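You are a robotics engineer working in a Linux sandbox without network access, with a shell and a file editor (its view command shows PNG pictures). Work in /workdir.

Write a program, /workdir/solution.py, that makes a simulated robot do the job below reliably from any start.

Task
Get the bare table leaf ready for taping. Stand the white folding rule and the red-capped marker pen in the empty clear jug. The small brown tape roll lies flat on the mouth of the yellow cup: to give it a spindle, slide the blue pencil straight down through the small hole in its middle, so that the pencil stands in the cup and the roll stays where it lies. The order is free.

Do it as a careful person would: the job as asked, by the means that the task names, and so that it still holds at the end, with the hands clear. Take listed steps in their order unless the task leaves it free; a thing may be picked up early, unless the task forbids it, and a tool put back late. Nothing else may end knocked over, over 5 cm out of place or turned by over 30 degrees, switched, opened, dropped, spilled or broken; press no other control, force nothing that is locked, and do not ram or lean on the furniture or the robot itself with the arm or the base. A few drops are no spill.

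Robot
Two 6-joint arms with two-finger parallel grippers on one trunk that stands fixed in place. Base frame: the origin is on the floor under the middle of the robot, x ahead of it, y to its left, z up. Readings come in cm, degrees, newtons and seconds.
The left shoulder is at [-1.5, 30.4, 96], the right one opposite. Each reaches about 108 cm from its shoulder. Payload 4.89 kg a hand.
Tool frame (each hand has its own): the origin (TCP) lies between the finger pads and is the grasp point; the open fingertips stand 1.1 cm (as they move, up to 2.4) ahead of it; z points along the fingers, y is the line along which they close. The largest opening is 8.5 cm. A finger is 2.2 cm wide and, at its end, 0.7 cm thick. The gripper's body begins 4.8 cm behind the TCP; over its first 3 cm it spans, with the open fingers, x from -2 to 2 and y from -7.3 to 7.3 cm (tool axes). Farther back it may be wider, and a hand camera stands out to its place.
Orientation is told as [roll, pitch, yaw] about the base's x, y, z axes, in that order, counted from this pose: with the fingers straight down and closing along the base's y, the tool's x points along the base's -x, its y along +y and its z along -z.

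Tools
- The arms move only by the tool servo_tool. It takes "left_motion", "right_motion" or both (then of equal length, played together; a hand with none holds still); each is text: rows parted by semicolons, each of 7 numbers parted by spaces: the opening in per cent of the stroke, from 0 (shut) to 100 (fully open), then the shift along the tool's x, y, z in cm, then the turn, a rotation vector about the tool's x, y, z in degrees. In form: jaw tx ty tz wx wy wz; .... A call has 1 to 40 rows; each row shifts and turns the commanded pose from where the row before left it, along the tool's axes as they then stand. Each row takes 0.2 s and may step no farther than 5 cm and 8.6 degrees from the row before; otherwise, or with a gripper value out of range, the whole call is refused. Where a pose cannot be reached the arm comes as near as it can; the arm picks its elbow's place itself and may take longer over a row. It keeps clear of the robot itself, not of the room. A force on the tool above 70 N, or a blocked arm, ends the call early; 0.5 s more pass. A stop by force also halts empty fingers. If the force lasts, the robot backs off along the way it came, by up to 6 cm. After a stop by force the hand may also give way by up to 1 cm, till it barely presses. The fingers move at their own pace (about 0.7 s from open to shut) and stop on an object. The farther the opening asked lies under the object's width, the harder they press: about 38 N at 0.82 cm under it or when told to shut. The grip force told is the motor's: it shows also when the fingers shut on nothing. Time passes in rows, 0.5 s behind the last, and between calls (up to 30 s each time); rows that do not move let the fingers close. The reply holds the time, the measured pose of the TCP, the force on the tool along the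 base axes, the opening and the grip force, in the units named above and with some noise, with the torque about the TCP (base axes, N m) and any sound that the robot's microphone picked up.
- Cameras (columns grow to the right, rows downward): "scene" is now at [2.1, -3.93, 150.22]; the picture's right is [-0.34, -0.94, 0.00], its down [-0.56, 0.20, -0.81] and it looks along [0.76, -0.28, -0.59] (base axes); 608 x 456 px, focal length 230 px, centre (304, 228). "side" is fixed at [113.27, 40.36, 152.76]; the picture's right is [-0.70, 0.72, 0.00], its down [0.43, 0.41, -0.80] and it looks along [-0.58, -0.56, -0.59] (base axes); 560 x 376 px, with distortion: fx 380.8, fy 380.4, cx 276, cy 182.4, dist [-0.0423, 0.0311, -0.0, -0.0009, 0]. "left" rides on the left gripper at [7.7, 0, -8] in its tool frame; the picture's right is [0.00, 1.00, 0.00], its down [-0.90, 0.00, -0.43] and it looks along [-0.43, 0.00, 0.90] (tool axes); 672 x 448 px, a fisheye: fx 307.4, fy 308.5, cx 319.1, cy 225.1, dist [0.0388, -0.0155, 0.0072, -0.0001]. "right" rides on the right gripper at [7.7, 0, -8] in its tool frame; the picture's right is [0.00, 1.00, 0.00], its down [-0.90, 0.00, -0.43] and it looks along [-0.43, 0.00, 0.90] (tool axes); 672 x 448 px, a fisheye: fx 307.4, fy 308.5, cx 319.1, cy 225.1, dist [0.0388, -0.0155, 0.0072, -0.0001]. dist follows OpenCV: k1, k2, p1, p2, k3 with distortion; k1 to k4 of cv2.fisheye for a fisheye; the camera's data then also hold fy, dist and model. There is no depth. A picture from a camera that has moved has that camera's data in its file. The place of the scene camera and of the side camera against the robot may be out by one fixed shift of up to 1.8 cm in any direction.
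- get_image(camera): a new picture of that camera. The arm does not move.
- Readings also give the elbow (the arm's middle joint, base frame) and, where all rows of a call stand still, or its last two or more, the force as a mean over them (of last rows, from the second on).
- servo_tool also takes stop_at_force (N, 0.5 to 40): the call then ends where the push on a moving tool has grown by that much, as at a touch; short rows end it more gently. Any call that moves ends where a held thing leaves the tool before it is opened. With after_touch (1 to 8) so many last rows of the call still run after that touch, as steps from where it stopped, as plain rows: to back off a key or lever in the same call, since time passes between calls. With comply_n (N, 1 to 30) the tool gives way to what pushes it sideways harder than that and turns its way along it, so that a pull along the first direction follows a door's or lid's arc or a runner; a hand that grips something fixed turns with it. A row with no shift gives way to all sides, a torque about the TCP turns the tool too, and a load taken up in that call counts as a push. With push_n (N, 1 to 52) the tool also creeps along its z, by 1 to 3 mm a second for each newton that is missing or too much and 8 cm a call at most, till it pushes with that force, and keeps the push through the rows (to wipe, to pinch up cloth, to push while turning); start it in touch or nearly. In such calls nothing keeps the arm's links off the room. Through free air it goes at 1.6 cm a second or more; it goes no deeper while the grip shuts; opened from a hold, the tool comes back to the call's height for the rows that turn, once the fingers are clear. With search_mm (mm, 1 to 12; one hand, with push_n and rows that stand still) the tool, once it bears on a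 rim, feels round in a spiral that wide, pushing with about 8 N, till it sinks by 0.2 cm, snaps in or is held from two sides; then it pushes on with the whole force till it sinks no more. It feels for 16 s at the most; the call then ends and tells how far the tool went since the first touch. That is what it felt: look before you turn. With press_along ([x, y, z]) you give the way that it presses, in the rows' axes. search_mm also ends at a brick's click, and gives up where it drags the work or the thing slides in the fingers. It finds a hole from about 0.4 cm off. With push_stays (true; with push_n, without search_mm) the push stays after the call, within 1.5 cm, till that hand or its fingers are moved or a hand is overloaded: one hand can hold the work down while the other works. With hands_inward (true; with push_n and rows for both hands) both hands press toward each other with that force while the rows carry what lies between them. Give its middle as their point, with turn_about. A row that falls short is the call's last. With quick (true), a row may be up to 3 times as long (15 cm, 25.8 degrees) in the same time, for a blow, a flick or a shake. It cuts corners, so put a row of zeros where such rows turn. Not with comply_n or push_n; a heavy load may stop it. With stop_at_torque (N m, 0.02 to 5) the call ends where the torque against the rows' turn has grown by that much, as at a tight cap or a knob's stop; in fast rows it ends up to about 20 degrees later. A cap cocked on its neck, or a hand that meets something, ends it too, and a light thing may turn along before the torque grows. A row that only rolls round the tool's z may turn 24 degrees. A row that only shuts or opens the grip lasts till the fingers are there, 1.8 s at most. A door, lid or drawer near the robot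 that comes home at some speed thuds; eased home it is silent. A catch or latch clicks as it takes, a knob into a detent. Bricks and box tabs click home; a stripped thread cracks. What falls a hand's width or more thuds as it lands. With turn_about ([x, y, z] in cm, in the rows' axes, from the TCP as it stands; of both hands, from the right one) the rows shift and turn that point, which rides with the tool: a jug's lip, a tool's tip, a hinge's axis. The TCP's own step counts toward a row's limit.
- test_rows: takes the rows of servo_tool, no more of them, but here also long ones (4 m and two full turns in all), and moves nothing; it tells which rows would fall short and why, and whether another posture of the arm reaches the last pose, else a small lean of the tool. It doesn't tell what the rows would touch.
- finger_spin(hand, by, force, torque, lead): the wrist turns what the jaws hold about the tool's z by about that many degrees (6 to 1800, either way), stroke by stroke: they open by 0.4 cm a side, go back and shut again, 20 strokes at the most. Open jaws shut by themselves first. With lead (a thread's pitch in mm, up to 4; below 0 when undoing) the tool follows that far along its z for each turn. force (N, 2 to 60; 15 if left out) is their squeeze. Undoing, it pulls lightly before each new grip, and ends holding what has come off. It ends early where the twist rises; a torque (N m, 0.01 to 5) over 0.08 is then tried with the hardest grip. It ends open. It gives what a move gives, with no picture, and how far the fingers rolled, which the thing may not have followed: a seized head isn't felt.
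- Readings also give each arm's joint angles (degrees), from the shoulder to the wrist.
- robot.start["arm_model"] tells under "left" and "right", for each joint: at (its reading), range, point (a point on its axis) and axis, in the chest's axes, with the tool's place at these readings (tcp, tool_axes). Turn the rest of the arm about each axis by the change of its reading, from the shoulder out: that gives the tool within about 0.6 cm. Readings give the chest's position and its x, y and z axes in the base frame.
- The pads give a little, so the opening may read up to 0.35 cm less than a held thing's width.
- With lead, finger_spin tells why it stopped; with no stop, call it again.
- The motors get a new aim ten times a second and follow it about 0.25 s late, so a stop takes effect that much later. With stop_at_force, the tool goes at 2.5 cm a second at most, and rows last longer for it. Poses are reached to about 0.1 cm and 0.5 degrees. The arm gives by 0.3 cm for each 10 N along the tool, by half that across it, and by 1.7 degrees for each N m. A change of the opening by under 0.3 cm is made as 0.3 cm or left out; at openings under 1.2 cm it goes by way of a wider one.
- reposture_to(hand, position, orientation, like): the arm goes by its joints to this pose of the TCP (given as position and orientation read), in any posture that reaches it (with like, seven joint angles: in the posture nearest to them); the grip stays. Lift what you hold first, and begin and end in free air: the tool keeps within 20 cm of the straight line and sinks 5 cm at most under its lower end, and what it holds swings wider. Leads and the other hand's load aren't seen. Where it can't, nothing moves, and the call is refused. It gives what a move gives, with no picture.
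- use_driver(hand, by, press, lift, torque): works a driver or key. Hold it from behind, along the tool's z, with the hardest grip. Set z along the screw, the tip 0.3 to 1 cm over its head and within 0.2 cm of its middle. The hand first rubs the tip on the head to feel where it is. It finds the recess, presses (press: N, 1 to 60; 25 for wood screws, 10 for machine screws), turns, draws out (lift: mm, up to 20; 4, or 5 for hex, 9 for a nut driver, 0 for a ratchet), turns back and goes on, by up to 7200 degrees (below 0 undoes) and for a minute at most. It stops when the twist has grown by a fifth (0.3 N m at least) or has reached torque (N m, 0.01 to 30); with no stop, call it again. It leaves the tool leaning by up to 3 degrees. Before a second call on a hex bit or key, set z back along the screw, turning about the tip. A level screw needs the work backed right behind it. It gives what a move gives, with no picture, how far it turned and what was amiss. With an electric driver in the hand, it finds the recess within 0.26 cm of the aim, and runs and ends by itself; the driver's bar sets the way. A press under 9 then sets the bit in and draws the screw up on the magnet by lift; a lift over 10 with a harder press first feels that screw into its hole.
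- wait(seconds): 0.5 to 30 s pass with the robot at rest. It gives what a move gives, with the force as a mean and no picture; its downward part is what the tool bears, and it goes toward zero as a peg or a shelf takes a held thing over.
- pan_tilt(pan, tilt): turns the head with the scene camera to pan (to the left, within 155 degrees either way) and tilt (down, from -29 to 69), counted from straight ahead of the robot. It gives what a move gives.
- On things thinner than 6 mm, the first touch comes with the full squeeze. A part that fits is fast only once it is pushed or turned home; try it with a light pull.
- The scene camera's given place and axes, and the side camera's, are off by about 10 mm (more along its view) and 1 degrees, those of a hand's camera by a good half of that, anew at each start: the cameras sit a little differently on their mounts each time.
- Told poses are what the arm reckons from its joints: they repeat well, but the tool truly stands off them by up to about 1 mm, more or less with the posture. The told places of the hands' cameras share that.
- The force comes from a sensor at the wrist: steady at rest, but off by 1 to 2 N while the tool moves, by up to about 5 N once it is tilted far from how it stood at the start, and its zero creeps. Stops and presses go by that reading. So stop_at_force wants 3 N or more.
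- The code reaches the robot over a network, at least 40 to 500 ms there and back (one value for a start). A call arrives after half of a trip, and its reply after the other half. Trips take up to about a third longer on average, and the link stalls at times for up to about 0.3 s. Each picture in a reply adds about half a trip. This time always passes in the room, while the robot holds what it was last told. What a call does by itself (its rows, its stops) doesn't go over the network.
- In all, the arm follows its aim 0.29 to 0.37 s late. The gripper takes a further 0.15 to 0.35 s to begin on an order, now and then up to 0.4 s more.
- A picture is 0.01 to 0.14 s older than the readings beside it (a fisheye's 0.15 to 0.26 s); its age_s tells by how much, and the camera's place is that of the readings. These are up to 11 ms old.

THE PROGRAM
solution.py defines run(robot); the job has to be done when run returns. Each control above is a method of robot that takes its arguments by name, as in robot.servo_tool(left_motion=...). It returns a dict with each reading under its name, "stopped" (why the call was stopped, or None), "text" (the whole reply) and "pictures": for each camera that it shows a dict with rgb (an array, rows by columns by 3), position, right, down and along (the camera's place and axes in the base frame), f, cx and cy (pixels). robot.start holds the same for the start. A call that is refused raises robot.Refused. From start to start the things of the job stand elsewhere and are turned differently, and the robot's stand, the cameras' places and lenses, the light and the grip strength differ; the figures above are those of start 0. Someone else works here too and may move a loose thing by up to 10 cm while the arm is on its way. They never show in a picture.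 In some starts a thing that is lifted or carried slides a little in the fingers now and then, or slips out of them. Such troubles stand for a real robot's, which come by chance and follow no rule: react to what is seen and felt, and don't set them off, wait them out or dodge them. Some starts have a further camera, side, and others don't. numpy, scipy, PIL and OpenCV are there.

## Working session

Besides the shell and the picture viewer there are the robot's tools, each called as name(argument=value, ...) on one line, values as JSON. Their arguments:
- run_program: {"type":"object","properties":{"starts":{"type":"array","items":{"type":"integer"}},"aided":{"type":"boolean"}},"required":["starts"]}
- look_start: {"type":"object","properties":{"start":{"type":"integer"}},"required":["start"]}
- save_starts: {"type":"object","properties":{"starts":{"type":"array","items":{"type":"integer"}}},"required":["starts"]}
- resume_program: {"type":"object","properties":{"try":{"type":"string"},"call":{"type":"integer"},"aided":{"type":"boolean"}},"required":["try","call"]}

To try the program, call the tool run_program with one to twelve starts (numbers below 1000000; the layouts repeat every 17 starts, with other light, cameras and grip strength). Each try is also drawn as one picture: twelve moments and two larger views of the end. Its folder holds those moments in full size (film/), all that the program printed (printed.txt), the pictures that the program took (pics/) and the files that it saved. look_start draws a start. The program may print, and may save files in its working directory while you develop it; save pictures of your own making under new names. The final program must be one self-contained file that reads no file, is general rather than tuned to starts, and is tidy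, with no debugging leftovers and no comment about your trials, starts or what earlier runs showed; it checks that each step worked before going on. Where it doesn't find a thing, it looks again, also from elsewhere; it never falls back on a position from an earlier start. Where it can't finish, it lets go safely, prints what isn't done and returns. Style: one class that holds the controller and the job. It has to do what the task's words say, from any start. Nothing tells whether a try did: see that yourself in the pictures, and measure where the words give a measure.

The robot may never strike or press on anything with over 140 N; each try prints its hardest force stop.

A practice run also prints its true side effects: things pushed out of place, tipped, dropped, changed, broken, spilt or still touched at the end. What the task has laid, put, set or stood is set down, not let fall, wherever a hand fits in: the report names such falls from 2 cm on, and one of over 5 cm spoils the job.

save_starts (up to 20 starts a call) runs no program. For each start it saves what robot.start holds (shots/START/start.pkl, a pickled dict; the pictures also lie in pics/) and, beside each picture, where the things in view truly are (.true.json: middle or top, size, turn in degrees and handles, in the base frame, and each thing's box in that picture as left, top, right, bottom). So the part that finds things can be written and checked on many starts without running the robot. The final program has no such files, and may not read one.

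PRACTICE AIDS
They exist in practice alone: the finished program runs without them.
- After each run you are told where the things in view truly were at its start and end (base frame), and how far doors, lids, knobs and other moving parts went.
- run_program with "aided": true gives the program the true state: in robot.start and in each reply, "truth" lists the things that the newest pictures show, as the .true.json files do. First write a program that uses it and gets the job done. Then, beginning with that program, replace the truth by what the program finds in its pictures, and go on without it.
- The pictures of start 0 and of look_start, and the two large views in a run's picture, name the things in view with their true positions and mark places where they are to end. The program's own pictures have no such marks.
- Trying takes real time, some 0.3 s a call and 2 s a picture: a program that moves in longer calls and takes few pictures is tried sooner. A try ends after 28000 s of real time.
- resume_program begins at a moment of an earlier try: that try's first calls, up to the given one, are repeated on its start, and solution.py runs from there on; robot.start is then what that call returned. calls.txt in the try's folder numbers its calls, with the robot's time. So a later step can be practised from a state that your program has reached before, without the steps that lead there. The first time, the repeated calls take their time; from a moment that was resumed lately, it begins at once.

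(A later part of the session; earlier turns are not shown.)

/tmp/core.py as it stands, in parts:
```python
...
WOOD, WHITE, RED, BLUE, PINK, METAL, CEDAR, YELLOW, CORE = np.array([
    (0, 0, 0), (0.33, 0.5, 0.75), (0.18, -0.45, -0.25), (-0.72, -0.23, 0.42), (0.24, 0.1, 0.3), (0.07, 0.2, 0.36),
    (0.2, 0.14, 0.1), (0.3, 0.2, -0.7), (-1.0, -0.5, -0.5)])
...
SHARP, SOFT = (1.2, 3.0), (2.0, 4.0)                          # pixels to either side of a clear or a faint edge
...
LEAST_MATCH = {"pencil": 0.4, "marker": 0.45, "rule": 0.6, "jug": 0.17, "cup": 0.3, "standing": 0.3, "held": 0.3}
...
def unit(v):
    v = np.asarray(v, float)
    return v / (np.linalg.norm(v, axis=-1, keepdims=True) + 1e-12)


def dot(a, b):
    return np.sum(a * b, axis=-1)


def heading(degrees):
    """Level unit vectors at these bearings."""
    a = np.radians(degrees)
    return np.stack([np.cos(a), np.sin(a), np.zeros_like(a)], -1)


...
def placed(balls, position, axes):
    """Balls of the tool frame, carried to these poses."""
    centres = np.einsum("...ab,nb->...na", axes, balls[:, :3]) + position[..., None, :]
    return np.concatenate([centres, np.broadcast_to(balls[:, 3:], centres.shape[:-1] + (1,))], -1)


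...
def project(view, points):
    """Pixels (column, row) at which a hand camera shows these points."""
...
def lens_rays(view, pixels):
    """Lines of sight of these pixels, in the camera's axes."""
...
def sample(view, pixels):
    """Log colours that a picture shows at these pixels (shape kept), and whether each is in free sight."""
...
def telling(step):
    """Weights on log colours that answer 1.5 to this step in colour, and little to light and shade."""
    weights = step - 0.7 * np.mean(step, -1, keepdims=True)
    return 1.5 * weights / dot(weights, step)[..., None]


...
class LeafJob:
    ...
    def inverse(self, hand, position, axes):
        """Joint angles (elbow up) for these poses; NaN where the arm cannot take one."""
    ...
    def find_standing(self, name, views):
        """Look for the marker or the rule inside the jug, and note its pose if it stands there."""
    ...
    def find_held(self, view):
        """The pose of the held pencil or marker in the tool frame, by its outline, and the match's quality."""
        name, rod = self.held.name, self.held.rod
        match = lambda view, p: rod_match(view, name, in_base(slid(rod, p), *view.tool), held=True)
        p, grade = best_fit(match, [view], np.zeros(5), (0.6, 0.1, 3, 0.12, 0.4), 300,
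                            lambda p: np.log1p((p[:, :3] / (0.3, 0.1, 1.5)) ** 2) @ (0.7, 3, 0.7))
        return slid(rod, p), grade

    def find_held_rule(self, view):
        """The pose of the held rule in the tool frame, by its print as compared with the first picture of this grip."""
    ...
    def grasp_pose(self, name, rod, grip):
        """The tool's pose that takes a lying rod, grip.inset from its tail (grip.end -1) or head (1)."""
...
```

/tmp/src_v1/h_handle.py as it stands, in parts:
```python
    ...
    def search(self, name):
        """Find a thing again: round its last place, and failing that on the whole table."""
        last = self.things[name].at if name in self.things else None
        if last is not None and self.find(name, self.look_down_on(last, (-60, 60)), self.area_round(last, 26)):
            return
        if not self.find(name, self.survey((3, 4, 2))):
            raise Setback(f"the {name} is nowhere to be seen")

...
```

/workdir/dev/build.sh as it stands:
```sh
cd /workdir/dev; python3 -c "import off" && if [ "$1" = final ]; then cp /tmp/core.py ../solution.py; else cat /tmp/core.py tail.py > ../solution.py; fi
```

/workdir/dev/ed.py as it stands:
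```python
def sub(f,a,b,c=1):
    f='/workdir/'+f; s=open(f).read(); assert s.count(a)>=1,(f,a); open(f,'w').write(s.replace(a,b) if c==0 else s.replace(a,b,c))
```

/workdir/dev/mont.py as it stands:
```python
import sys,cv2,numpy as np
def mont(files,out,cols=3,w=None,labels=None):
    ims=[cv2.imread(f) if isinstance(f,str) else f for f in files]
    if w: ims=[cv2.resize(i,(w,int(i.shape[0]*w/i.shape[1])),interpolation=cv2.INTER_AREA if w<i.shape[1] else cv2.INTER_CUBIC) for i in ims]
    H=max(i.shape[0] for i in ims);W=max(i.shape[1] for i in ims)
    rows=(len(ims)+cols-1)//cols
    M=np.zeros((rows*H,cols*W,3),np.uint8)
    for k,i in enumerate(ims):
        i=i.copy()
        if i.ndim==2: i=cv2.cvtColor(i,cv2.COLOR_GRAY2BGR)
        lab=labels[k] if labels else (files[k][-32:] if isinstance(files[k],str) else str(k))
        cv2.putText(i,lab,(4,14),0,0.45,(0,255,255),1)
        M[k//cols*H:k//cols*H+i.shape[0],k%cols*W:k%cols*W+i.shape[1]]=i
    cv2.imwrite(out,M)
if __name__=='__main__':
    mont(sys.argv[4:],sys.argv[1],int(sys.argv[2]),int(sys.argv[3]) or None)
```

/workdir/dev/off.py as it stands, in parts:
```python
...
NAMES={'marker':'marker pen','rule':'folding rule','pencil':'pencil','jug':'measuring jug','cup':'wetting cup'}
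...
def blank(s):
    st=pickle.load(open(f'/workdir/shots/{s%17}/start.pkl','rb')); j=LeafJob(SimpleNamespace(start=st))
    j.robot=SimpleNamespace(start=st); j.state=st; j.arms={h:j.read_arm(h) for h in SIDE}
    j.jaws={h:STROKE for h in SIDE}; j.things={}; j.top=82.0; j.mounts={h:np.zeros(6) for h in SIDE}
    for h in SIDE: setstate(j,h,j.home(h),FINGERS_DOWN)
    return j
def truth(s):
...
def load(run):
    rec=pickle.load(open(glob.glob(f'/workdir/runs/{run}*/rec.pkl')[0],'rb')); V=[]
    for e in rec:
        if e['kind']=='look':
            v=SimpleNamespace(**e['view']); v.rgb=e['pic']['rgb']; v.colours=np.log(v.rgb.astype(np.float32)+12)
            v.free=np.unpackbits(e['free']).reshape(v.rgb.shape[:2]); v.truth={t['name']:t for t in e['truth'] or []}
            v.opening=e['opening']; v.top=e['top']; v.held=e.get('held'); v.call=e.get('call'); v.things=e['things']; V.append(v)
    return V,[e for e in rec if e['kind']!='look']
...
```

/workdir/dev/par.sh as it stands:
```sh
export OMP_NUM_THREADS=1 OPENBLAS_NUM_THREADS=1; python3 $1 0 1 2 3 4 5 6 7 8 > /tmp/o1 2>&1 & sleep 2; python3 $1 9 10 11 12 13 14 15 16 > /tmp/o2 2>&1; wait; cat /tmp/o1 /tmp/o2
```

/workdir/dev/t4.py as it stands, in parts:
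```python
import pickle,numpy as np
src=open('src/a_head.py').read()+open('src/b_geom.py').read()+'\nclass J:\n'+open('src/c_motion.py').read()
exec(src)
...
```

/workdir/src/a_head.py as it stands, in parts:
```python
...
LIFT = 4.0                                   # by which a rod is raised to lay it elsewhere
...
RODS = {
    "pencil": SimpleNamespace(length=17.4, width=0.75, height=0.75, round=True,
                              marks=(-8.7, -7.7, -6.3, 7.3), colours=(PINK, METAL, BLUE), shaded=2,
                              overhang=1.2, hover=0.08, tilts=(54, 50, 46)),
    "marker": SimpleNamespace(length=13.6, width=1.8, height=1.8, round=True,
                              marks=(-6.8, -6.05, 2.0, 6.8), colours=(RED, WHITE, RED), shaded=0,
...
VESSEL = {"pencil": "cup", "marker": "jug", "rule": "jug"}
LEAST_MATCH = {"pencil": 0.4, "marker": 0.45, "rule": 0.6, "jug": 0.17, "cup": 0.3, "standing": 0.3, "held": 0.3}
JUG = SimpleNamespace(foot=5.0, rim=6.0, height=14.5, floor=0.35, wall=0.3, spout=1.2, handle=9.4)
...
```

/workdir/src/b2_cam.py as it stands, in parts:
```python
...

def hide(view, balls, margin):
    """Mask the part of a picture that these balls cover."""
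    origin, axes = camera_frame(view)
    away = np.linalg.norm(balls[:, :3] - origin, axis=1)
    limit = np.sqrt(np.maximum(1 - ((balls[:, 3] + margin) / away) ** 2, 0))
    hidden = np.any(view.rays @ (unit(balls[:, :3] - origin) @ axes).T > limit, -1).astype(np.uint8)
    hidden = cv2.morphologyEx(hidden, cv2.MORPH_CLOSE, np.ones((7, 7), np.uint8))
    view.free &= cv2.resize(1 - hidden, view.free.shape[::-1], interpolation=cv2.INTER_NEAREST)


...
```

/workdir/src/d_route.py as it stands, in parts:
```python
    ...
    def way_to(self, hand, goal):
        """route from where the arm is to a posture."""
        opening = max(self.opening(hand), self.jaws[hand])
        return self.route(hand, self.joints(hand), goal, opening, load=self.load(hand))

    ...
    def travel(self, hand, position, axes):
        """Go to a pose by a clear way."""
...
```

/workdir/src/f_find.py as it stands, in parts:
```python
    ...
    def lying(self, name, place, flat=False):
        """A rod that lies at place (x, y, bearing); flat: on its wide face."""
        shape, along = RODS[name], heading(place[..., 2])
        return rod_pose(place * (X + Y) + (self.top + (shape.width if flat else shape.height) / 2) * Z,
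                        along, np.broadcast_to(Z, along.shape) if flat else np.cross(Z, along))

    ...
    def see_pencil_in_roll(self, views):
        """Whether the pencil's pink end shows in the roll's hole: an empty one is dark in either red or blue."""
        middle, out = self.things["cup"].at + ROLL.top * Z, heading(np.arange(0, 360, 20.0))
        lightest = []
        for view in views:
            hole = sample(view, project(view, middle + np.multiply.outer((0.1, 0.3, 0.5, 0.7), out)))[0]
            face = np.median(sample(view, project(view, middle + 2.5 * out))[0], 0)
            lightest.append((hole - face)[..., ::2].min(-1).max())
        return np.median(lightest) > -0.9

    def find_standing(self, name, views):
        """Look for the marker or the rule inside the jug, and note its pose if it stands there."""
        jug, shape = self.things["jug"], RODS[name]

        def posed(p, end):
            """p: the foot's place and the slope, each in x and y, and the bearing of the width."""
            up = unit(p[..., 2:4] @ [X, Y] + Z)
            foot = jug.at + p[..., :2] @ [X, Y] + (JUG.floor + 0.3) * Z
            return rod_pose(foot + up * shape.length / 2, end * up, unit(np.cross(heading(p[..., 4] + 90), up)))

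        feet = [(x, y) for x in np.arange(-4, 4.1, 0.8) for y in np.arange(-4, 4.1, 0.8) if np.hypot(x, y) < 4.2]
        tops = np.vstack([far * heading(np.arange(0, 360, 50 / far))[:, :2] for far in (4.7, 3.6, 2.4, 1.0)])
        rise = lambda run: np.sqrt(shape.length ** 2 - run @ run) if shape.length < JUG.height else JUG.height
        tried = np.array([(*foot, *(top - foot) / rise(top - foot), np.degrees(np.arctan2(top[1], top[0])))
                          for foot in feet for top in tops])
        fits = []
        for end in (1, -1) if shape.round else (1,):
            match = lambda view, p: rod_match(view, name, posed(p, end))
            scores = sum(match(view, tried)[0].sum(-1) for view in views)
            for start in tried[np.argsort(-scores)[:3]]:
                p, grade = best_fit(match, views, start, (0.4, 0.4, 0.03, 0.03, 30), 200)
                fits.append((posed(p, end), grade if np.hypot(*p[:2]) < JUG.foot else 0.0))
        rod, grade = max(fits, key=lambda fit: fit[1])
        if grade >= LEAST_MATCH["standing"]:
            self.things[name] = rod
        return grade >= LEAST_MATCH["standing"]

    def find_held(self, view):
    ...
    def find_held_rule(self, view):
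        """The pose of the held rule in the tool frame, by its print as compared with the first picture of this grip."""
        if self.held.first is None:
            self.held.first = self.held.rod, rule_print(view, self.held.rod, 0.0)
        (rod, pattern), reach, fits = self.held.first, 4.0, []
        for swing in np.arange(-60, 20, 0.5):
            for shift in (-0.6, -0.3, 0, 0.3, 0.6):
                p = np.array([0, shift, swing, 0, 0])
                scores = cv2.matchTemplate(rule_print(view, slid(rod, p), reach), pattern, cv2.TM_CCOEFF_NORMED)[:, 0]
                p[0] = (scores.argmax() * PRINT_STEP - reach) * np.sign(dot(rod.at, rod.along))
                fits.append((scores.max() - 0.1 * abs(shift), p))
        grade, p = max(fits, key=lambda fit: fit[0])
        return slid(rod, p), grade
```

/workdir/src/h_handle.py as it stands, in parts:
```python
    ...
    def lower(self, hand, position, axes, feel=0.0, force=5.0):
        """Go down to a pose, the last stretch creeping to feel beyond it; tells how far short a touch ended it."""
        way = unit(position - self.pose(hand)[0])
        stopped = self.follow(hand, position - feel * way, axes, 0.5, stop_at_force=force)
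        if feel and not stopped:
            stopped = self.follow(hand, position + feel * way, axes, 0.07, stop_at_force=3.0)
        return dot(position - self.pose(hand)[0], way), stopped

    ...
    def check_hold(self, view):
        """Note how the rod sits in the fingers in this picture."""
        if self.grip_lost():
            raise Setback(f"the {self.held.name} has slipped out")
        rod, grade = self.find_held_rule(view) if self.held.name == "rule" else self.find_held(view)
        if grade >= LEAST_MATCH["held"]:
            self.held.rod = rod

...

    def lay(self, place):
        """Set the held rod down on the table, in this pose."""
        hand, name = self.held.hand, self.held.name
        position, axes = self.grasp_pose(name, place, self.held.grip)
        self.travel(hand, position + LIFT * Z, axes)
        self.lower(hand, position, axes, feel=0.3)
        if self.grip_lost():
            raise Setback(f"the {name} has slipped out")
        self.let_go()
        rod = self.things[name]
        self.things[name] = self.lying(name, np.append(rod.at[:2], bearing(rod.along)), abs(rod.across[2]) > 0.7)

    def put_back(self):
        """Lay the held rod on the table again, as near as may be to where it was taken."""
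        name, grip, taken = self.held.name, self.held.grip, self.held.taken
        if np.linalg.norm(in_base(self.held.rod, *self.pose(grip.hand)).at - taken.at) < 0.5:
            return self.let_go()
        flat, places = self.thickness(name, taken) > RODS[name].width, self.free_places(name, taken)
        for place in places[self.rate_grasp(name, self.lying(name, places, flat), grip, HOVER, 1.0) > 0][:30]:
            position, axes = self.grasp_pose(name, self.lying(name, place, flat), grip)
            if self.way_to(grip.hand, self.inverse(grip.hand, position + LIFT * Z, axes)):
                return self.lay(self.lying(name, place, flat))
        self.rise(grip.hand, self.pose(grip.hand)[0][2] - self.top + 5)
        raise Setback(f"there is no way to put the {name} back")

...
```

```bash
cd /workdir/runs; sed -n '/choose_grasp (marker/,$p' 014_start41/log.txt | grep -v -E "look|survey" | cut -c1-200 | head -50; grep -h -B3 "left the tool" 014_start*/log.txt | grep -E "take|look|lay|line_up|left the" | cut -c1-140
```

```text
 189.6 [95] choose_grasp (marker) = ({hand=right end=-1 tilt=50 inset=1.70}, None)
 205.3 [100] find_lying marker [24] = ({at=[60.63 -11.74 82.91] along=[1.00 0.09 0.00]}, 0.68)
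 205.3 [100] confirm (marker, 1 views) = True
 211.2 [102] lower (right, [54.40 -12.30 84.62], M) = (-0.01, None) 4.39
 214.7 [106] find_held [25] = ({at=[2.61 -0.05 5.95] along=[0.63 -0.00 0.78]}, 0.55)
 214.7 [95] take (marker, {hand=right end=-1 tilt=50 inset=1.70}) = True
 214.7    STOP stopped in row 14 (right hand): the held thing left the tool; the commanded pose is now the measured one [[1.0, -0.4, -1.8]]
 218.1 [95] put_in (marker) SETBACK the right hand stopped: stopped in row 14 (right hand): the held thing left the tool; the commanded pose is now the measured one
 218.1    SOUND [108] ['heard: thud']
 231.4    TRUTH [112] marker None -> [28.1, -14.0, 0.9] -177.0 162
 235.9 [115] find_lying marker [26, 27] = ({at=[86.31 6.99 82.91] along=[-0.05 1.00 0.00]}, 0.10)
 250.1 [124] find_vessel jug [28, 29, 30] = ({at=[73.34 -34.21 82.01] handle=205.82}, 0.59)
 250.1 [124] confirm (jug, 3 views) = True
 250.1 [124] find_standing marker [28, 29, 30] = False
 312.0 [109] locate (marker) = None
 312.0 [107] put_in (marker) SETBACK the marker is nowhere to be seen
 337.2 [171] find_vessel jug [43, 44, 45] = ({at=[73.35 -34.20 82.01] handle=205.90}, 0.61)
 337.2 [171] confirm (jug, 3 views) = True
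 337.2 [171] find_standing marker [43, 44, 45] = False
 399.5 [162] locate (marker) = None
 399.5 [162] put_in (marker) SETBACK the marker is nowhere to be seen
 424.7 [218] find_vessel jug [58, 59, 60] = ({at=[73.34 -34.22 82.01] handle=205.86}, 0.59)
 424.7 [218] confirm (jug, 3 views) = True
 424.7 [218] find_standing marker [58, 59, 60] = False
 487.1 [209] locate (marker) = None
 487.1 [209] put_in (marker) SETBACK the marker is nowhere to be seen
 512.0 [265] find_vessel jug [73, 74, 75] = ({at=[73.31 -34.22 82.01] handle=205.81}, 0.59)
 512.0 [265] confirm (jug, 3 views) = True
 512.0 [265] find_standing marker [73, 74, 75] = False
 573.9 [256] locate (marker) = None
 573.9 [256] put_in (marker) SETBACK the marker is nowhere to be seen
 573.9 [303] choose_grasp (rule) = ({hand=right end=1 tilt=50 inset=4.00}, None)
 595.2    TRUTH [307] jug [72.0, -34.8, 89.2] -> [75.4, -29.0, 89.2] -154.0 0
 595.2 [307] find_lying rule [88] = ({at=[64.19 -48.55 83.71] along=[-0.99 0.17 0.00]}, 0.88)
 595.2 [307] confirm (rule, 1 views) = True
 601.3 [309] lower (right, [55.41 -47.02 84.82], M) = (0.10, None) 4.32
 604.9 [313] find_held_rule [89] = ({at=[4.81 0.00 7.58] along=[-0.65 0.00 -0.76]}, 0.98)
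 604.9 [303] take (rule, {hand=right end=1 tilt=50 inset=4.00}) = True
 610.9 [316] find_held_rule [90] = ({at=[4.87 0.00 7.54] along=[-0.65 0.00 -0.76]}, 0.89)
 619.6 [319] find_held_rule [91] = ({at=[4.72 0.00 7.47] along=[-0.65 0.00 -0.76]}, 0.60)
 619.6 [319] find_vessel jug [91] = ({at=[76.76 -28.39 82.01] handle=206.61}, 0.65)
 619.6 [319] still_there jug [91] = False
 623.2 [322] find_held_rule [92] = ({at=[4.72 0.00 7.47] along=[-0.65 0.00 -0.76]}, 0.56)
 629.8    SLID [325] rule [ 4.82 -0.01  7.55] -> [4.47 0.01 8.  ]
 629.8 [325] find_held_rule [93] = ({at=[4.30 0.00 7.82] along=[-0.59 0.00 -0.81]}, 0.86)
 629.8 [325] find_vessel jug [92, 93, 91] = ({at=[76.78 -28.44 82.01] handle=205.90}, 0.63)
 629.8 [325] still_there jug [92, 93, 91] = False
 629.8 [325] find_vessel jug [92, 93, 91] = ({at=[76.78 -28.44 82.01] handle=205.90}, 0.63)
 629.8 [319] confirm (jug, 1 views) = False
 636.4 [328] find_held_rule [94] = ({at=[4.30 0.00 7.82] along=[-0.59 0.00 -0.81]}, 0.71)
 312.7 [136] take (rule, {hand=right end=1 tilt=40 inset=4.00}) = True
 312.7    STOP stopped in row 6 (right hand): the held thing left the tool; the commanded pose is now the measured one [[0.5, -2.3, -1.1]]
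 315.6 [136] put_in (rule) SETBACK the right hand stopped: stopped in row 6 (right hand): the held thing left the tool; the commanded pose i
 353.8 [155] take (rule, {hand=right end=1 tilt=40 inset=4.00}) = True
 353.8    STOP stopped in row 7 (right hand): the held thing left the tool; the commanded pose is now the measured one [[-0.2, -2.5, -1.1]]
 357.0 [147] put_in (rule) SETBACK the right hand stopped: stopped in row 7 (right hand): the held thing left the tool; the commanded pose i
 154.4 [57] take (pencil, {hand=left end=-1 tilt=54 inset=1.20}) = True
 154.4    STOP stopped in row 7 (left hand): the held thing left the tool; the commanded pose is now the measured one [[1.6, -1.9, -0.4]]
 156.7 [0] put_in (pencil) SETBACK the left hand stopped: stopped in row 7 (left hand): the held thing left the tool; the commanded pose is 
 270.7 [113] take (marker, {hand=left end=-1 tilt=50 inset=1.70}) = True
 270.7    STOP stopped in row 13 (left hand): the held thing left the tool; the commanded pose is now the measured one [[0.4, -1.1, 0.0]]
 274.2 [113] put_in (marker) SETBACK the left hand stopped: stopped in row 13 (left hand): the held thing left the tool; the commanded pose 
 407.1 [154] take (rule, {hand=right end=-1 tilt=50 inset=4.00}) = True
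 407.1    STOP stopped in row 6 (right hand): the held thing left the tool; the commanded pose is now the measured one [[1.7, 0.2, 0.2]]
 410.7 [154] put_in (rule) SETBACK the right hand stopped: stopped in row 6 (right hand): the held thing left the tool; the commanded pose i
 214.7 [95] take (marker, {hand=right end=-1 tilt=50 inset=1.70}) = True
 214.7    STOP stopped in row 14 (right hand): the held thing left the tool; the commanded pose is now the measured one [[1.0, -0.4, -1.8]]
 218.1 [95] put_in (marker) SETBACK the right hand stopped: stopped in row 14 (right hand): the held thing left the tool; the commanded pose
 109.3 [38] take (pencil, {hand=left end=-1 tilt=54 inset=1.20}) = True
 109.3    STOP stopped in row 7 (left hand): the held thing left the tool; the commanded pose is now the measured one [[-0.3, 0.5, -0.7]]
 111.5 [0] put_in (pencil) SETBACK the left hand stopped: stopped in row 7 (left hand): the held thing left the tool; the commanded pose is 
 148.7 [60] take (pencil, {hand=left end=-1 tilt=50 inset=1.20}) = True
 148.7    STOP stopped in row 6 (left hand): the held thing left the tool; the commanded pose is now the measured one [[0.2, 0.6, -0.7]]
 150.6 [52] put_in (pencil) SETBACK the left hand stopped: stopped in row 6 (left hand): the held thing left the tool; the commanded pose is
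 327.7 [151] take (rule, {hand=right end=-1 tilt=50 inset=4.00}) = True
 327.7    STOP stopped in row 10 (right hand): the held thing left the tool; the commanded pose is now the measured one [[-2.7, -4.0, -1.2]]
 331.6 [151] put_in (rule) SETBACK the right hand stopped: stopped in row 10 (right hand): the held thing left the tool; the commanded pose 
 365.7 [170] take (rule, {hand=right end=-1 tilt=50 inset=4.00}) = True
 365.7    STOP stopped in row 6 (right hand): the held thing left the tool; the commanded pose is now the measured one [[-2.8, -3.5, -0.9]]
 368.8 [162] put_in (rule) SETBACK the right hand stopped: stopped in row 6 (right hand): the held thing left the tool; the commanded pose i
 273.1 [113] take (rule, {hand=right end=-1 tilt=50 inset=4.00}) = True
 273.1    STOP stopped in row 13 (right hand): the held thing left the tool; the commanded pose is now the measured one [[-1.1, 0.9, -1.0]]
 277.6 [113] put_in (rule) SETBACK the right hand stopped: stopped in row 13 (right hand): the held thing left the tool; the commanded pose 
 311.6 [133] take (rule, {hand=right end=-1 tilt=50 inset=4.00}) = True
 317.9    STOP stopped in row 7 (right hand): the held thing left the tool; the commanded pose is now the measured one [[-0.7, 0.5, -1.4]]
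 321.5 [125] put_in (rule) SETBACK the right hand stopped: stopped in row 7 (right hand): the held thing left the tool; the commanded pose i
 359.1 [154] take (rule, {hand=left end=-1 tilt=50 inset=4.00}) = True
 359.1    STOP stopped in row 6 (left hand): the held thing left the tool; the commanded pose is now the measured one [[2.7, -0.3, -0.3]]
 362.4 [147] put_in (rule) SETBACK the left hand stopped: stopped in row 6 (left hand): the held thing left the tool; the commanded pose is 
```

```bash
cd /workdir/dev; cat > t17.py <<'EOF'
from off import *
V,E=load('014_start43'); ims=[]
for k in (32,45,46,47,48,49):
    v=V[k]; ims.append(np.ascontiguousarray(v.rgb[...,::-1][0:330,170:470]))
V,E=load('014_start35'); b=[]
for k in (31,32,33):
    v=V[k]; c=project(v,v.things['jug'].at+7*Z).astype(int); b.append(cv2.getRectSubPix(np.ascontiguousarray(v.rgb[...,::-1]),(200,200),tuple(map(float,c))))
V,E=load('014_start41'); print([ (e['args'],e['views'],e['result']) for e in E if e['kind']=='find_standing' and e['args'][0]=='rule'])
for k in [e['views'] for e in E if e['kind']=='find_standing' and e['args'][0]=='rule'][0]:
    v=V[k]; c=project(v,v.things['jug'].at+12*Z).astype(int); b.append(cv2.getRectSubPix(np.ascontiguousarray(v.rgb[...,::-1]),(200,200),tuple(map(float,c))))
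cv2.imwrite('/tmp/a.png',np.vstack([np.hstack(ims),cv2.resize(np.hstack(b),None,fx=1.5,fy=1.5)]))
EOF
python3 t17.py
```

```text
[(['rule'], [96, 97, 98], np.False_), (['rule'], [101, 102, 103], np.False_), (['rule'], [116, 117, 118], np.False_), (['rule'], [131, 132, 133], np.False_), (['rule'], [146, 147, 148], np.False_)]
```

View /tmp/a.png

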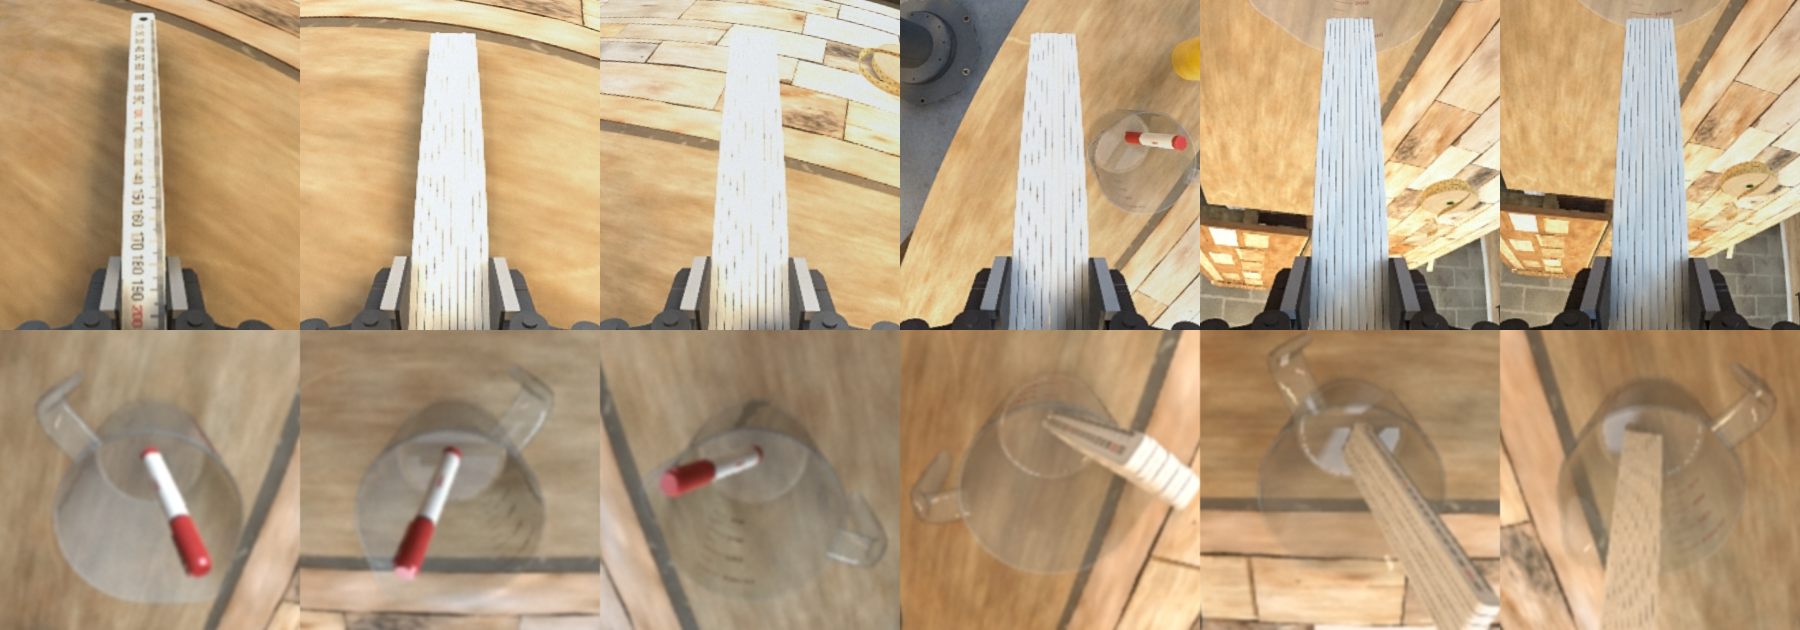

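```bash
cd /workdir/dev; cat > t18.py <<'EOF'
from off import *
import core
runs=sorted(os.path.basename(p) for p in glob.glob('../runs/01[0-9]_*') if os.path.exists(p+'/rec.pkl') and not p.endswith('011_start5'))
runs=runs[int(sys.argv[1])//9::2]
for run in runs:
    V,E=load(run); j=blank(int(run.split('start')[1])); out=[]; seen=set()
    for e in E:
        if e['kind']=='find_standing':
            n=e['args'][0]; vs=[V[k] for k in e['views']]; t=[v.truth.get(NAMES[n]) for v in vs if NAMES[n] in v.truth]
            true=bool(t) and 87<t[0]['centre'][2]
            if (n,true) in seen: continue
            seen.add((n,true))
            for m in ([n] if n=='rule' or not true else ['marker','rule']):
                j.things=pickle.loads(pickle.dumps(e['things'])); j.top=e['top']; j.things.pop(m,None); G=[]
                old=core.LEAST_MATCH['standing']; core.LEAST_MATCH['standing']=-9
                bf=core.best_fit
                def spy(*a,**k):
                    r=bf(*a,**k); G.append(r[1]); return r
                core.best_fit=spy; j.find_standing(m,vs); core.best_fit=bf; core.LEAST_MATCH['standing']=old
                tt=true and m==n
                out.append(f"{m[0]}{'+' if tt else '-'}{max(G):.2f}"+(f"({np.linalg.norm(j.things[m].at-t[0]['centre']):.1f})" if tt else ''))
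    print(run[2:],*out,flush=True)
EOF
bash par.sh t18.py
```

```text
0_start0 m+0.60(0.2) r-0.31 r+0.58(0.3)
0_start4 m+0.50(0.1) r-0.27 r+0.55(0.1)
0_start6 m+0.49(0.3) r-0.16 r+0.43(0.2)
2_start10 m+0.50(0.2) r-0.18 r+0.37(0.3)
2_start12 m+0.54(0.3) r-0.28 r+0.59(0.2)
2_start14 m+0.54(0.3) r-0.21 r+0.52(0.2)
2_start16 m+0.58(0.2) r-0.45 r+0.51(0.2)
2_start9 m+0.43(0.3) r-0.15 r+0.55(0.3)
3_start11 m+0.43(0.3) r-0.25 r+0.45(0.3)
3_start13 m+0.55(0.2) r-0.27 r+0.75(0.2)
4_start34 m+0.57(0.2) r-0.24 r+0.46(0.2)
4_start36 m+0.36(0.2) r-0.17 r+0.38(0.6)
4_start38 m+0.59(0.2) r-0.27 r+0.55(0.2)
4_start40 m+0.42(0.2) r-0.15 r+0.47(0.3)
4_start42 m+0.47(0.2) r-0.25 r+0.54(0.2)
4_start44 m+0.46(0.1) r-0.17 r+0.62(0.2)
0_start3 m+0.62(0.3) r-0.13 r+0.56(0.2)
0_start5 m+0.58(0.2) r-0.39 r+0.39(0.3)
0_start7 m+0.56(0.2) r-0.31 r+0.59(0.2)
2_start11 m-0.07 r-0.16 r+0.43(0.4)
2_start13 m+0.53(0.3) r-0.31
2_start15 m+0.51(0.2) r-0.20 r+0.46(0.2)
2_start8 m+0.47(0.2) r-0.16 m-0.41 r-0.21 r+0.45(0.2)
3_start10 m+0.49(0.2) r-0.15 r+0.38(0.2)
3_start12 m+0.56(0.3) r-0.27 r+0.52(0.3)
3_start2 m+0.62(0.2) r-0.24 r+0.38(0.3)
4_start35 m+0.25(0.3) r-0.16 r+0.35(1.0)
4_start37 m+0.60(0.2) r-0.38 r+0.45(0.1)
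4_start39 m+0.68(0.2) r-0.33 r+0.66(0.2)
4_start41 m-0.07 r+0.19(0.4)
4_start43 m+0.47(0.3) r-0.22
4_start45 m+0.49(0.2) r-0.26 r+0.50(0.2)
```

```bash
cd /workdir/dev; cat > t18.py <<'EOF'
from off import *
import core
runs=sorted(os.path.basename(p) for p in glob.glob('../runs/01[0-9]_*') if os.path.exists(p+'/rec.pkl') and not p.endswith('011_start5'))
runs=runs[int(sys.argv[1])//9::2]; D=[]
for run in runs:
    V,E=load(run); j=blank(int(run.split('start')[1])); seen=set()
    for e in E:
        if e['kind']=='find_standing':
            n=e['args'][0]; vs=[V[k] for k in e['views']]; t=[v.truth.get(NAMES[n]) for v in vs if NAMES[n] in v.truth]
            true=bool(t) and 87<t[0]['centre'][2] or bool(e['result'])
            if (n,true) in seen: continue
            seen.add((n,true))
            for m in ([n] if n=='rule' else ['marker','rule']):
                j.things=pickle.loads(pickle.dumps(e['things'])); j.top=e['top']; j.things.pop(m,None)
                core.LEAST_MATCH['standing']=-9; j.find_standing(m,vs)
                D.append((run,m,true and m==n,e['views'],j.things[m],j.things['jug']))
pickle.dump(D,open(f'/tmp/st{sys.argv[1]}.pkl','wb'))
EOF
bash par.sh t18.py; cat > t19.py <<'EOF'
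from off import *
D=pickle.load(open('/tmp/st0.pkl','rb'))+pickle.load(open('/tmp/st9.pkl','rb')); last=None; R={}
for run,n,true,ks,rod,jug in D:
    if run!=last: V,E=load(run); last=run
    vs=[V[k] for k in ks]; up=rod.along*np.sign(rod.along[2]); vals=[]
    for v in vs:
        c,f=sample(v,project(v,jug.at+np.multiply.outer((8,10,12),heading(np.arange(0,360,10.))))); wood=np.median(c[f],0)
        pts=rod.at+np.array([3,4,5,6.])[:,None]*rod.along if n=='marker' else rod.at+11.6*up+np.linspace(-1,1,5)[:,None]*np.cross(up,rod.across)
        c,f=sample(v,project(v,pts)); vals.append(np.median((c[f]-wood)@telling(RED if n=='marker' else WHITE)) if f.any() else np.nan)
    R.setdefault((n,true),[]).append((np.nanmin(vals),np.nanmedian(vals),np.isnan(vals).sum()))
for k,v in R.items():
    v=np.array(v); print(k,'min',np.sort(v[:,0]),'\n   med',np.sort(v[:,1]),v[:,2].sum())
EOF
python3 t19.py
```

```text
('marker', True) min [-0.54 -0.49 -0.26 -0.24 -0.2  -0.1   0.03  0.33  0.38  0.57  0.67  0.77  0.85  1.71  1.74  1.87  1.95  2.    2.02  2.11  2.17  2.17  2.19  2.3   2.32  2.34  2.39  2.39  2.42  2.48] 
   med [1.75 2.04 2.15 2.19 2.23 2.25 2.26 2.28 2.28 2.32 2.33 2.35 2.35 2.36 2.37 2.37 2.38 2.4  2.4  2.41 2.43 2.43 2.46 2.46 2.47 2.48 2.48 2.49 2.51 2.65] 0.0
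('rule', False) min [-0.77 -0.67 -0.63 -0.6  -0.48 -0.38 -0.31 -0.28 -0.22 -0.22 -0.21 -0.18 -0.16 -0.16 -0.15 -0.12 -0.11 -0.11 -0.11 -0.1  -0.09 -0.08 -0.05 -0.05 -0.02 -0.    0.01  0.05  0.08  0.09  0.09  0.1   0.18] 
   med [-0.19 -0.1  -0.09 -0.08 -0.07 -0.06 -0.06 -0.05 -0.02  0.01  0.03  0.05  0.06  0.07  0.08  0.08  0.08  0.09  0.09  0.09  0.13  0.13  0.14  0.18  0.26  0.26  0.28  0.32  0.34  0.35  0.42  0.53  0.6 ] 1.0
('rule', True) min [0.77 0.89 0.92 0.97 1.02 1.04 1.06 1.1  1.13 1.13 1.18 1.19 1.19 1.19 1.21 1.23 1.25 1.27 1.28 1.31 1.32 1.37 1.4  1.43 1.44 1.46 1.46 1.49 1.53 1.6 ] 
   med [0.91 0.98 1.   1.03 1.1  1.14 1.18 1.19 1.19 1.2  1.23 1.25 1.25 1.27 1.3  1.33 1.34 1.36 1.37 1.41 1.42 1.43 1.46 1.47 1.51 1.55 1.57 1.57 1.59 1.62] 0.0
('marker', False) min [-0.26  0.02  2.43] 
   med [-0.19  0.26  2.47] 0.0
```

```bash
cd /workdir/dev; grep -E "standing|let_go|TRUTH|left the" ../runs/012_start8/log.txt | cut -c1-150 | tail -9; python3 - <<'EOF'
from ed import sub
sub('src/f_find.py','''        """Look for the marker or the rule inside the jug, and note its pose if it stands there."""
''','''        """Look for the marker or the rule inside the jug, and note its pose if it stands there.

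        The outline gives the pose; the red of the cap or the white of the rule's upper end proves it.
        """
''')
sub('src/f_find.py','''                fits.append((posed(p, end), grade if np.hypot(*p[:2]) < JUG.foot else 0.0))
        rod, grade = max(fits, key=lambda fit: fit[1])
        if grade >= LEAST_MATCH["standing"]:
            self.things[name] = rod
        return grade >= LEAST_MATCH["standing"]
''','''                fits.append((posed(p, end), grade if np.hypot(*p[:2]) < JUG.foot else -1.0))
        rod, grade = max(fits, key=lambda fit: fit[1])
        head = rod.at + np.array((3.0, 4.0, 5.0, 6.0) if shape.round else (11.6,))[:, None] * rod.along
        table = jug.at + np.multiply.outer((8, 10, 12), heading(np.arange(0, 360, 10.0))).reshape(-1, 3)
        proof = np.mean([dot(typical(view, head) - typical(view, table), telling(shape.colours[-1])) for view in views])
        if grade > 0 and proof > 0.6:
            self.things[name] = rod
        return grade > 0 and proof > 0.6
''')
sub('src/b2_cam.py','''def hide(''','''def typical(view, points):
    """The median log colour that a picture shows at a row of points."""
    return np.median(sample(view, project(view, points))[0], 0)


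def hide(''')
sub('src/f_find.py','''            face = np.median(sample(view, project(view, middle + 2.5 * out))[0], 0)
            lightest.append((hole - face)[..., ::2].min(-1).max())
''','''            lightest.append((hole - typical(view, middle + 2.5 * out))[..., ::2].min(-1).max())
''')
sub('src/a_head.py',' "standing": 0.3,','')
EOF
cat > t19.py <<'EOF'
from off import *
D=pickle.load(open('/tmp/st0.pkl','rb'))+pickle.load(open('/tmp/st9.pkl','rb')); last=None; R={}
for run,n,true,ks,rod,jug in D:
    if run!=last: V,E=load(run); last=run
    views=[V[k] for k in ks]; shape=RODS[n]
    head = rod.at + np.array((3.0, 4.0, 5.0, 6.0) if shape.round else (11.6,))[:, None] * rod.along
    table = jug.at + np.multiply.outer((8, 10, 12), heading(np.arange(0, 360, 10.0))).reshape(-1, 3)
    R.setdefault((n,true),[]).append(np.mean([dot(typical(view, head) - typical(view, table), telling(shape.colours[-1])) for view in views]))
for k,v in R.items(): print(k,np.sort(v))
EOF
python3 t19.py
```

```text
 136.3    TRUTH [66] pencil None -> [63.0, 14.3, 91.0] 85.0 88
 200.7 [94] let_go () = None
 206.6    TRUTH [99] marker None -> [69.5, -18.8, 89.0] 46.0 69
 215.8 [105] find_standing marker [27, 28, 29] = True
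 266.2 [125] find_standing pencil [33, 34, 35] = False
 266.2 [125] find_standing marker [33, 34, 35] = True
 298.6 [132] let_go () = None
 302.4    TRUTH [137] rule None -> [64.8, -23.4, 94.2] 42.0 90
 311.6 [143] find_standing rule [38, 39, 40] = True
('marker', True) [1.34 1.38 1.53 1.57 1.6  1.61 1.63 1.66 1.7  1.78 1.8  1.81 1.9  1.96 2.12 2.15 2.19 2.24 2.25 2.25 2.32 2.34 2.36 2.42 2.45 2.45 2.45 2.46 2.54 2.6 ]
('rule', False) [-0.4  -0.33 -0.18 -0.17 -0.15 -0.09 -0.08 -0.08 -0.06 -0.06 -0.02 -0.02 -0.01 -0.01  0.04  0.05  0.08  0.09  0.12  0.12  0.13  0.13  0.15  0.18  0.19  0.2   0.25  0.28  0.33  0.33  0.37  0.54  0.67]
('rule', True) [0.91 1.05 1.06 1.06 1.06 1.14 1.15 1.18 1.18 1.2  1.21 1.21 1.22 1.23 1.23 1.26 1.28 1.29 1.32 1.34 1.35 1.35 1.35 1.36 1.37 1.37 1.45 1.58 1.61 1.62]
('marker', False) [-0.1   0.25  2.52]
```

```bash
cd /workdir/dev; sed -i 's/proof > 0.6/proof > 0.75/g' ../src/f_find.py; cat > t20.py <<'EOF'
from off import *
import core
runs=sorted(os.path.basename(p) for p in glob.glob('../runs/01[0-9]_*') if os.path.exists(p+'/rec.pkl') and not p.endswith('011_start5'))
D=[]
for run in runs:
    V,E=load(run); seq=[]
    for v in V:
        if v.held is not None and v.held.name=='rule' and 'folding rule' in v.truth:
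            if v.held.first is None: seq=[]; D.append((run,seq))
            del v.colours; seq.append(v)
pickle.dump(D,open('/tmp/rule.pkl','wb'))
print(len(D),sum(len(s) for _,s in D),'flat',[(r,len(s)) for r,s in D if abs(s[0].held.rod.across[1])<.7])
EOF
python3 t20.py; cat > t21.py <<'EOF'
from off import *
import core
D=pickle.load(open('/tmp/rule.pkl','rb'))[int(sys.argv[1])//9::2]; j=blank(0); R=[]
em=core.edge_match
def agn(view, points, inward, colours, counts=1.0, reaches=SHARP):
    pixels = project(view, points)
    normal = unit(project(view, points + 0.01 * inward) - pixels)
    shades, free = sample(view, pixels + np.multiply.outer([reaches, np.negative(reaches)], normal))
    seen = free.all((0, 1)) * counts
    return np.stack([np.tanh(2.5*np.linalg.norm(shades[0] - shades[1],axis=-1)).mean(0) * seen, seen])
for run,seq in D:
    flat=abs(seq[0].held.rod.across[1])<.7; rod0=seq[0].held.rod
    H={m:SimpleNamespace(name='rule',rod=rod0,first=None,hand=seq[0].hand) for m in 'poa'}
    for k,v in enumerate(seq):
        v.colours=np.log(v.rgb.astype(np.float32)+12); rows,columns=v.free.shape
        v.rays = lens_rays(v, np.stack(np.meshgrid(np.arange(0.5, columns, 2), np.arange(0.5, rows, 2)), -1))
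        v.free = cv2.resize(np.uint8(v.rays[..., 2] > np.cos(np.radians(61))), (columns, rows))
        t=(np.array(v.truth['folding rule']['centre'])-v.tool[0])@v.tool[1]
        if np.linalg.norm(t-rod0.at)>4: continue
        row=[flat,k,np.linalg.norm((t-rod0.at)[::2])]
        for m in 'poa':
            j.held=H[m]; core.edge_match=agn if m=='a' else em
            rod,g=j.find_held_rule(v) if m=='p' else j.find_held(v)
            row+=[np.linalg.norm((t-rod.at)[::2]),g]
        R.append(row); del v.colours,v.rays
np.save(f'/tmp/r{sys.argv[1]}.npy',np.array(R,float))
EOF
bash par.sh t21.py; python3 - <<'EOF'
import numpy as np
np.set_printoptions(precision=2,suppress=True,linewidth=200)
R=np.vstack([np.load('/tmp/r0.npy'),np.load('/tmp/r9.npy')])
for f in (0,1):
    r=R[(R[:,0]==f)&(R[:,1]>0)]; print('flat',f,len(r),'prior',np.percentile(r[:,2],[50,90,100]))
    for i,m in enumerate('poa'):
        e,g=r[:,3+2*i],r[:,4+2*i]; print(m,'err',np.percentile(e,[50,90,97,100]),'grade good',np.percentile(g[e<.5],[0,10,50]),'bad',np.sort(g[e>=.5])[::-1][:8],(e>=.5).sum())
EOF
```

```text
43 192 flat [('012_start11', 1), ('012_start11', 7), ('014_start43', 2), ('014_start43', 1), ('014_start43', 8)]
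flat 0 135 prior [0.11 0.5  0.82]
p err [0.13 0.24 0.26 8.94] grade good [0.34 0.51 0.77] bad [0.25 0.25] 2
o err [0.5  1.47 1.71 2.66] grade good [0.09 0.19 0.46] bad [0.71 0.69 0.69 0.69 0.69 0.67 0.58 0.57] 67
a err [0.17 0.66 1.46 2.21] grade good [0.47 0.58 0.73] bad [0.78 0.77 0.73 0.71 0.71 0.69 0.68 0.67] 19
flat 1 14 prior [0.08 0.46 0.55]
p err [1.95 3.93 4.06 4.12] grade good [0.54 0.55 0.61] bad [0.42 0.42 0.41 0.32 0.31 0.3  0.25 0.2 ] 9
o err [0.34 0.9  1.03 1.11] grade good [0.31 0.43 0.53] bad [0.61 0.59 0.59 0.54 0.19 0.09] 6
a err [0.14 0.86 0.89 0.9 ] grade good [0.48 0.51 0.75] bad [0.81 0.8  0.8  0.79] 4
```

```bash
cd /workdir/dev; python3 - <<'EOF'
from ed import sub
sub('src/f_find.py','''fits.append((scores.max() - 0.1 * abs(shift), p))''','''fits.append((scores.max() - np.abs(p[:3]) @ (0.03, 0.1, 0.003), p))''')
sub('src/h_handle.py','''        rod, grade = self.find_held_rule(view) if self.held.name == "rule" else self.find_held(view)
        if grade >= LEAST_MATCH["held"]:
''','''        by_print = self.held.name == "rule"
        rod, grade = self.find_held_rule(view) if by_print else self.find_held(view)
        if grade >= LEAST_MATCH["print" if by_print else "held"]:
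''')
sub('src/a_head.py','"held": 0.3}','"held": 0.3, "print": 0.45}')
sub('src/h_handle.py','''    def lay(self, place):''','''    def over(self, place):
        """The hand's pose from which the held rod is lowered to lie in place; higher if the rod hangs down."""
        position, axes = self.grasp_pose(self.held.name, place, self.held.grip)
        sag = self.top - placed(self.load(self.held.hand), position, axes)[:, 2].min()
        return position + (LIFT + max(sag, 0)) * Z, axes

    def lay(self, place):''')
sub('src/h_handle.py','''        position, axes = self.grasp_pose(name, place, self.held.grip)
        self.travel(hand, position + LIFT * Z, axes)
        self.lower(hand, position, axes, feel=0.3)
''','''        self.travel(hand, *self.over(place))
        self.lower(hand, *self.grasp_pose(name, place, self.held.grip), feel=0.3)
''')
sub('src/h_handle.py','''            position, axes = self.grasp_pose(name, self.lying(name, place, flat), grip)
            if self.way_to(grip.hand, self.inverse(grip.hand, position + LIFT * Z, axes)):
''','''            if self.way_to(grip.hand, self.inverse(grip.hand, *self.over(self.lying(name, place, flat)))):
''')
EOF
cat > slips.py <<'EOF'
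from off import *
import re
for p in sorted(glob.glob('../runs/'+(sys.argv[1] if len(sys.argv)>1 else '01')+'*/log.txt')):
    if '011_' in p: continue
    L=open(p).read().split('\n'); last=None; out=[]
    for i,l in enumerate(L):
        m=re.search(r'find_lying (\w+) .* at=\[(\S+) (\S+) \S+\] along=\[(\S+) (\S+)',l.replace('({at',' at'))
        if m: last=m.groups()
        if 'STOP' in l and 'left the tool' in l:
            first='take (' in L[i-1] or 'find_held' not in L[i-1] and 'take' in L[i-1]; row=re.search(r'row (\d+)',l).group(1)
            t=next((re.search(r'-> \[(\S+), (\S+), (\S+)\] (\S+)',x) for x in L[i:] if 'TRUTH' in x and last[0] in x),None)
            d=np.array(t.groups()[:2],float)-np.array(last[1:3],float) if t else np.zeros(2)*np.nan; a=np.array(last[3:5],float)
            out.append(f"{last[0][0]}{'' if first else '*'}{row}:({d@a:.0f},{d@[-a[1],a[0]]:.0f})"+('FLOOR' if t and float(t.group(3))<70 else ''))
    if out: print(p[10:-8],*out)
EOF
python3 slips.py
```

```text
0_start4 m10:(0,-0) r6:(-0,-0)
0_start5 m10:(-0,-0) m5:(0,-0) m10:(0,-0) m11:(5,1)
2_start11 m*20:(13,-40) r*5:(1,2) r12:(-0,-1)
2_start14 p9:(-1,-0)
3_start11 r7:(-0,0)
4_start36 r6:(0,0) r7:(0,0)
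4_start37 p7:(-1,-0) m13:(-0,-0)
4_start40 r6:(-0,-0)
4_start41 m14:(-33,1)FLOOR
4_start42 p7:(-1,0) p6:(-0,0) r10:(-1,0) r6:(0,0)
4_start43 r13:(0,1) r*7:(3,1) r6:(-0,-0)
```

```bash
cd /workdir/dev; bash build.sh; K='[8],0.02,0.0,0' Q=1 bash par.sh kin.py | cut -c1-170 | grep -v " ok .*slipped. x[12]$"
```

```text
(no output)
```

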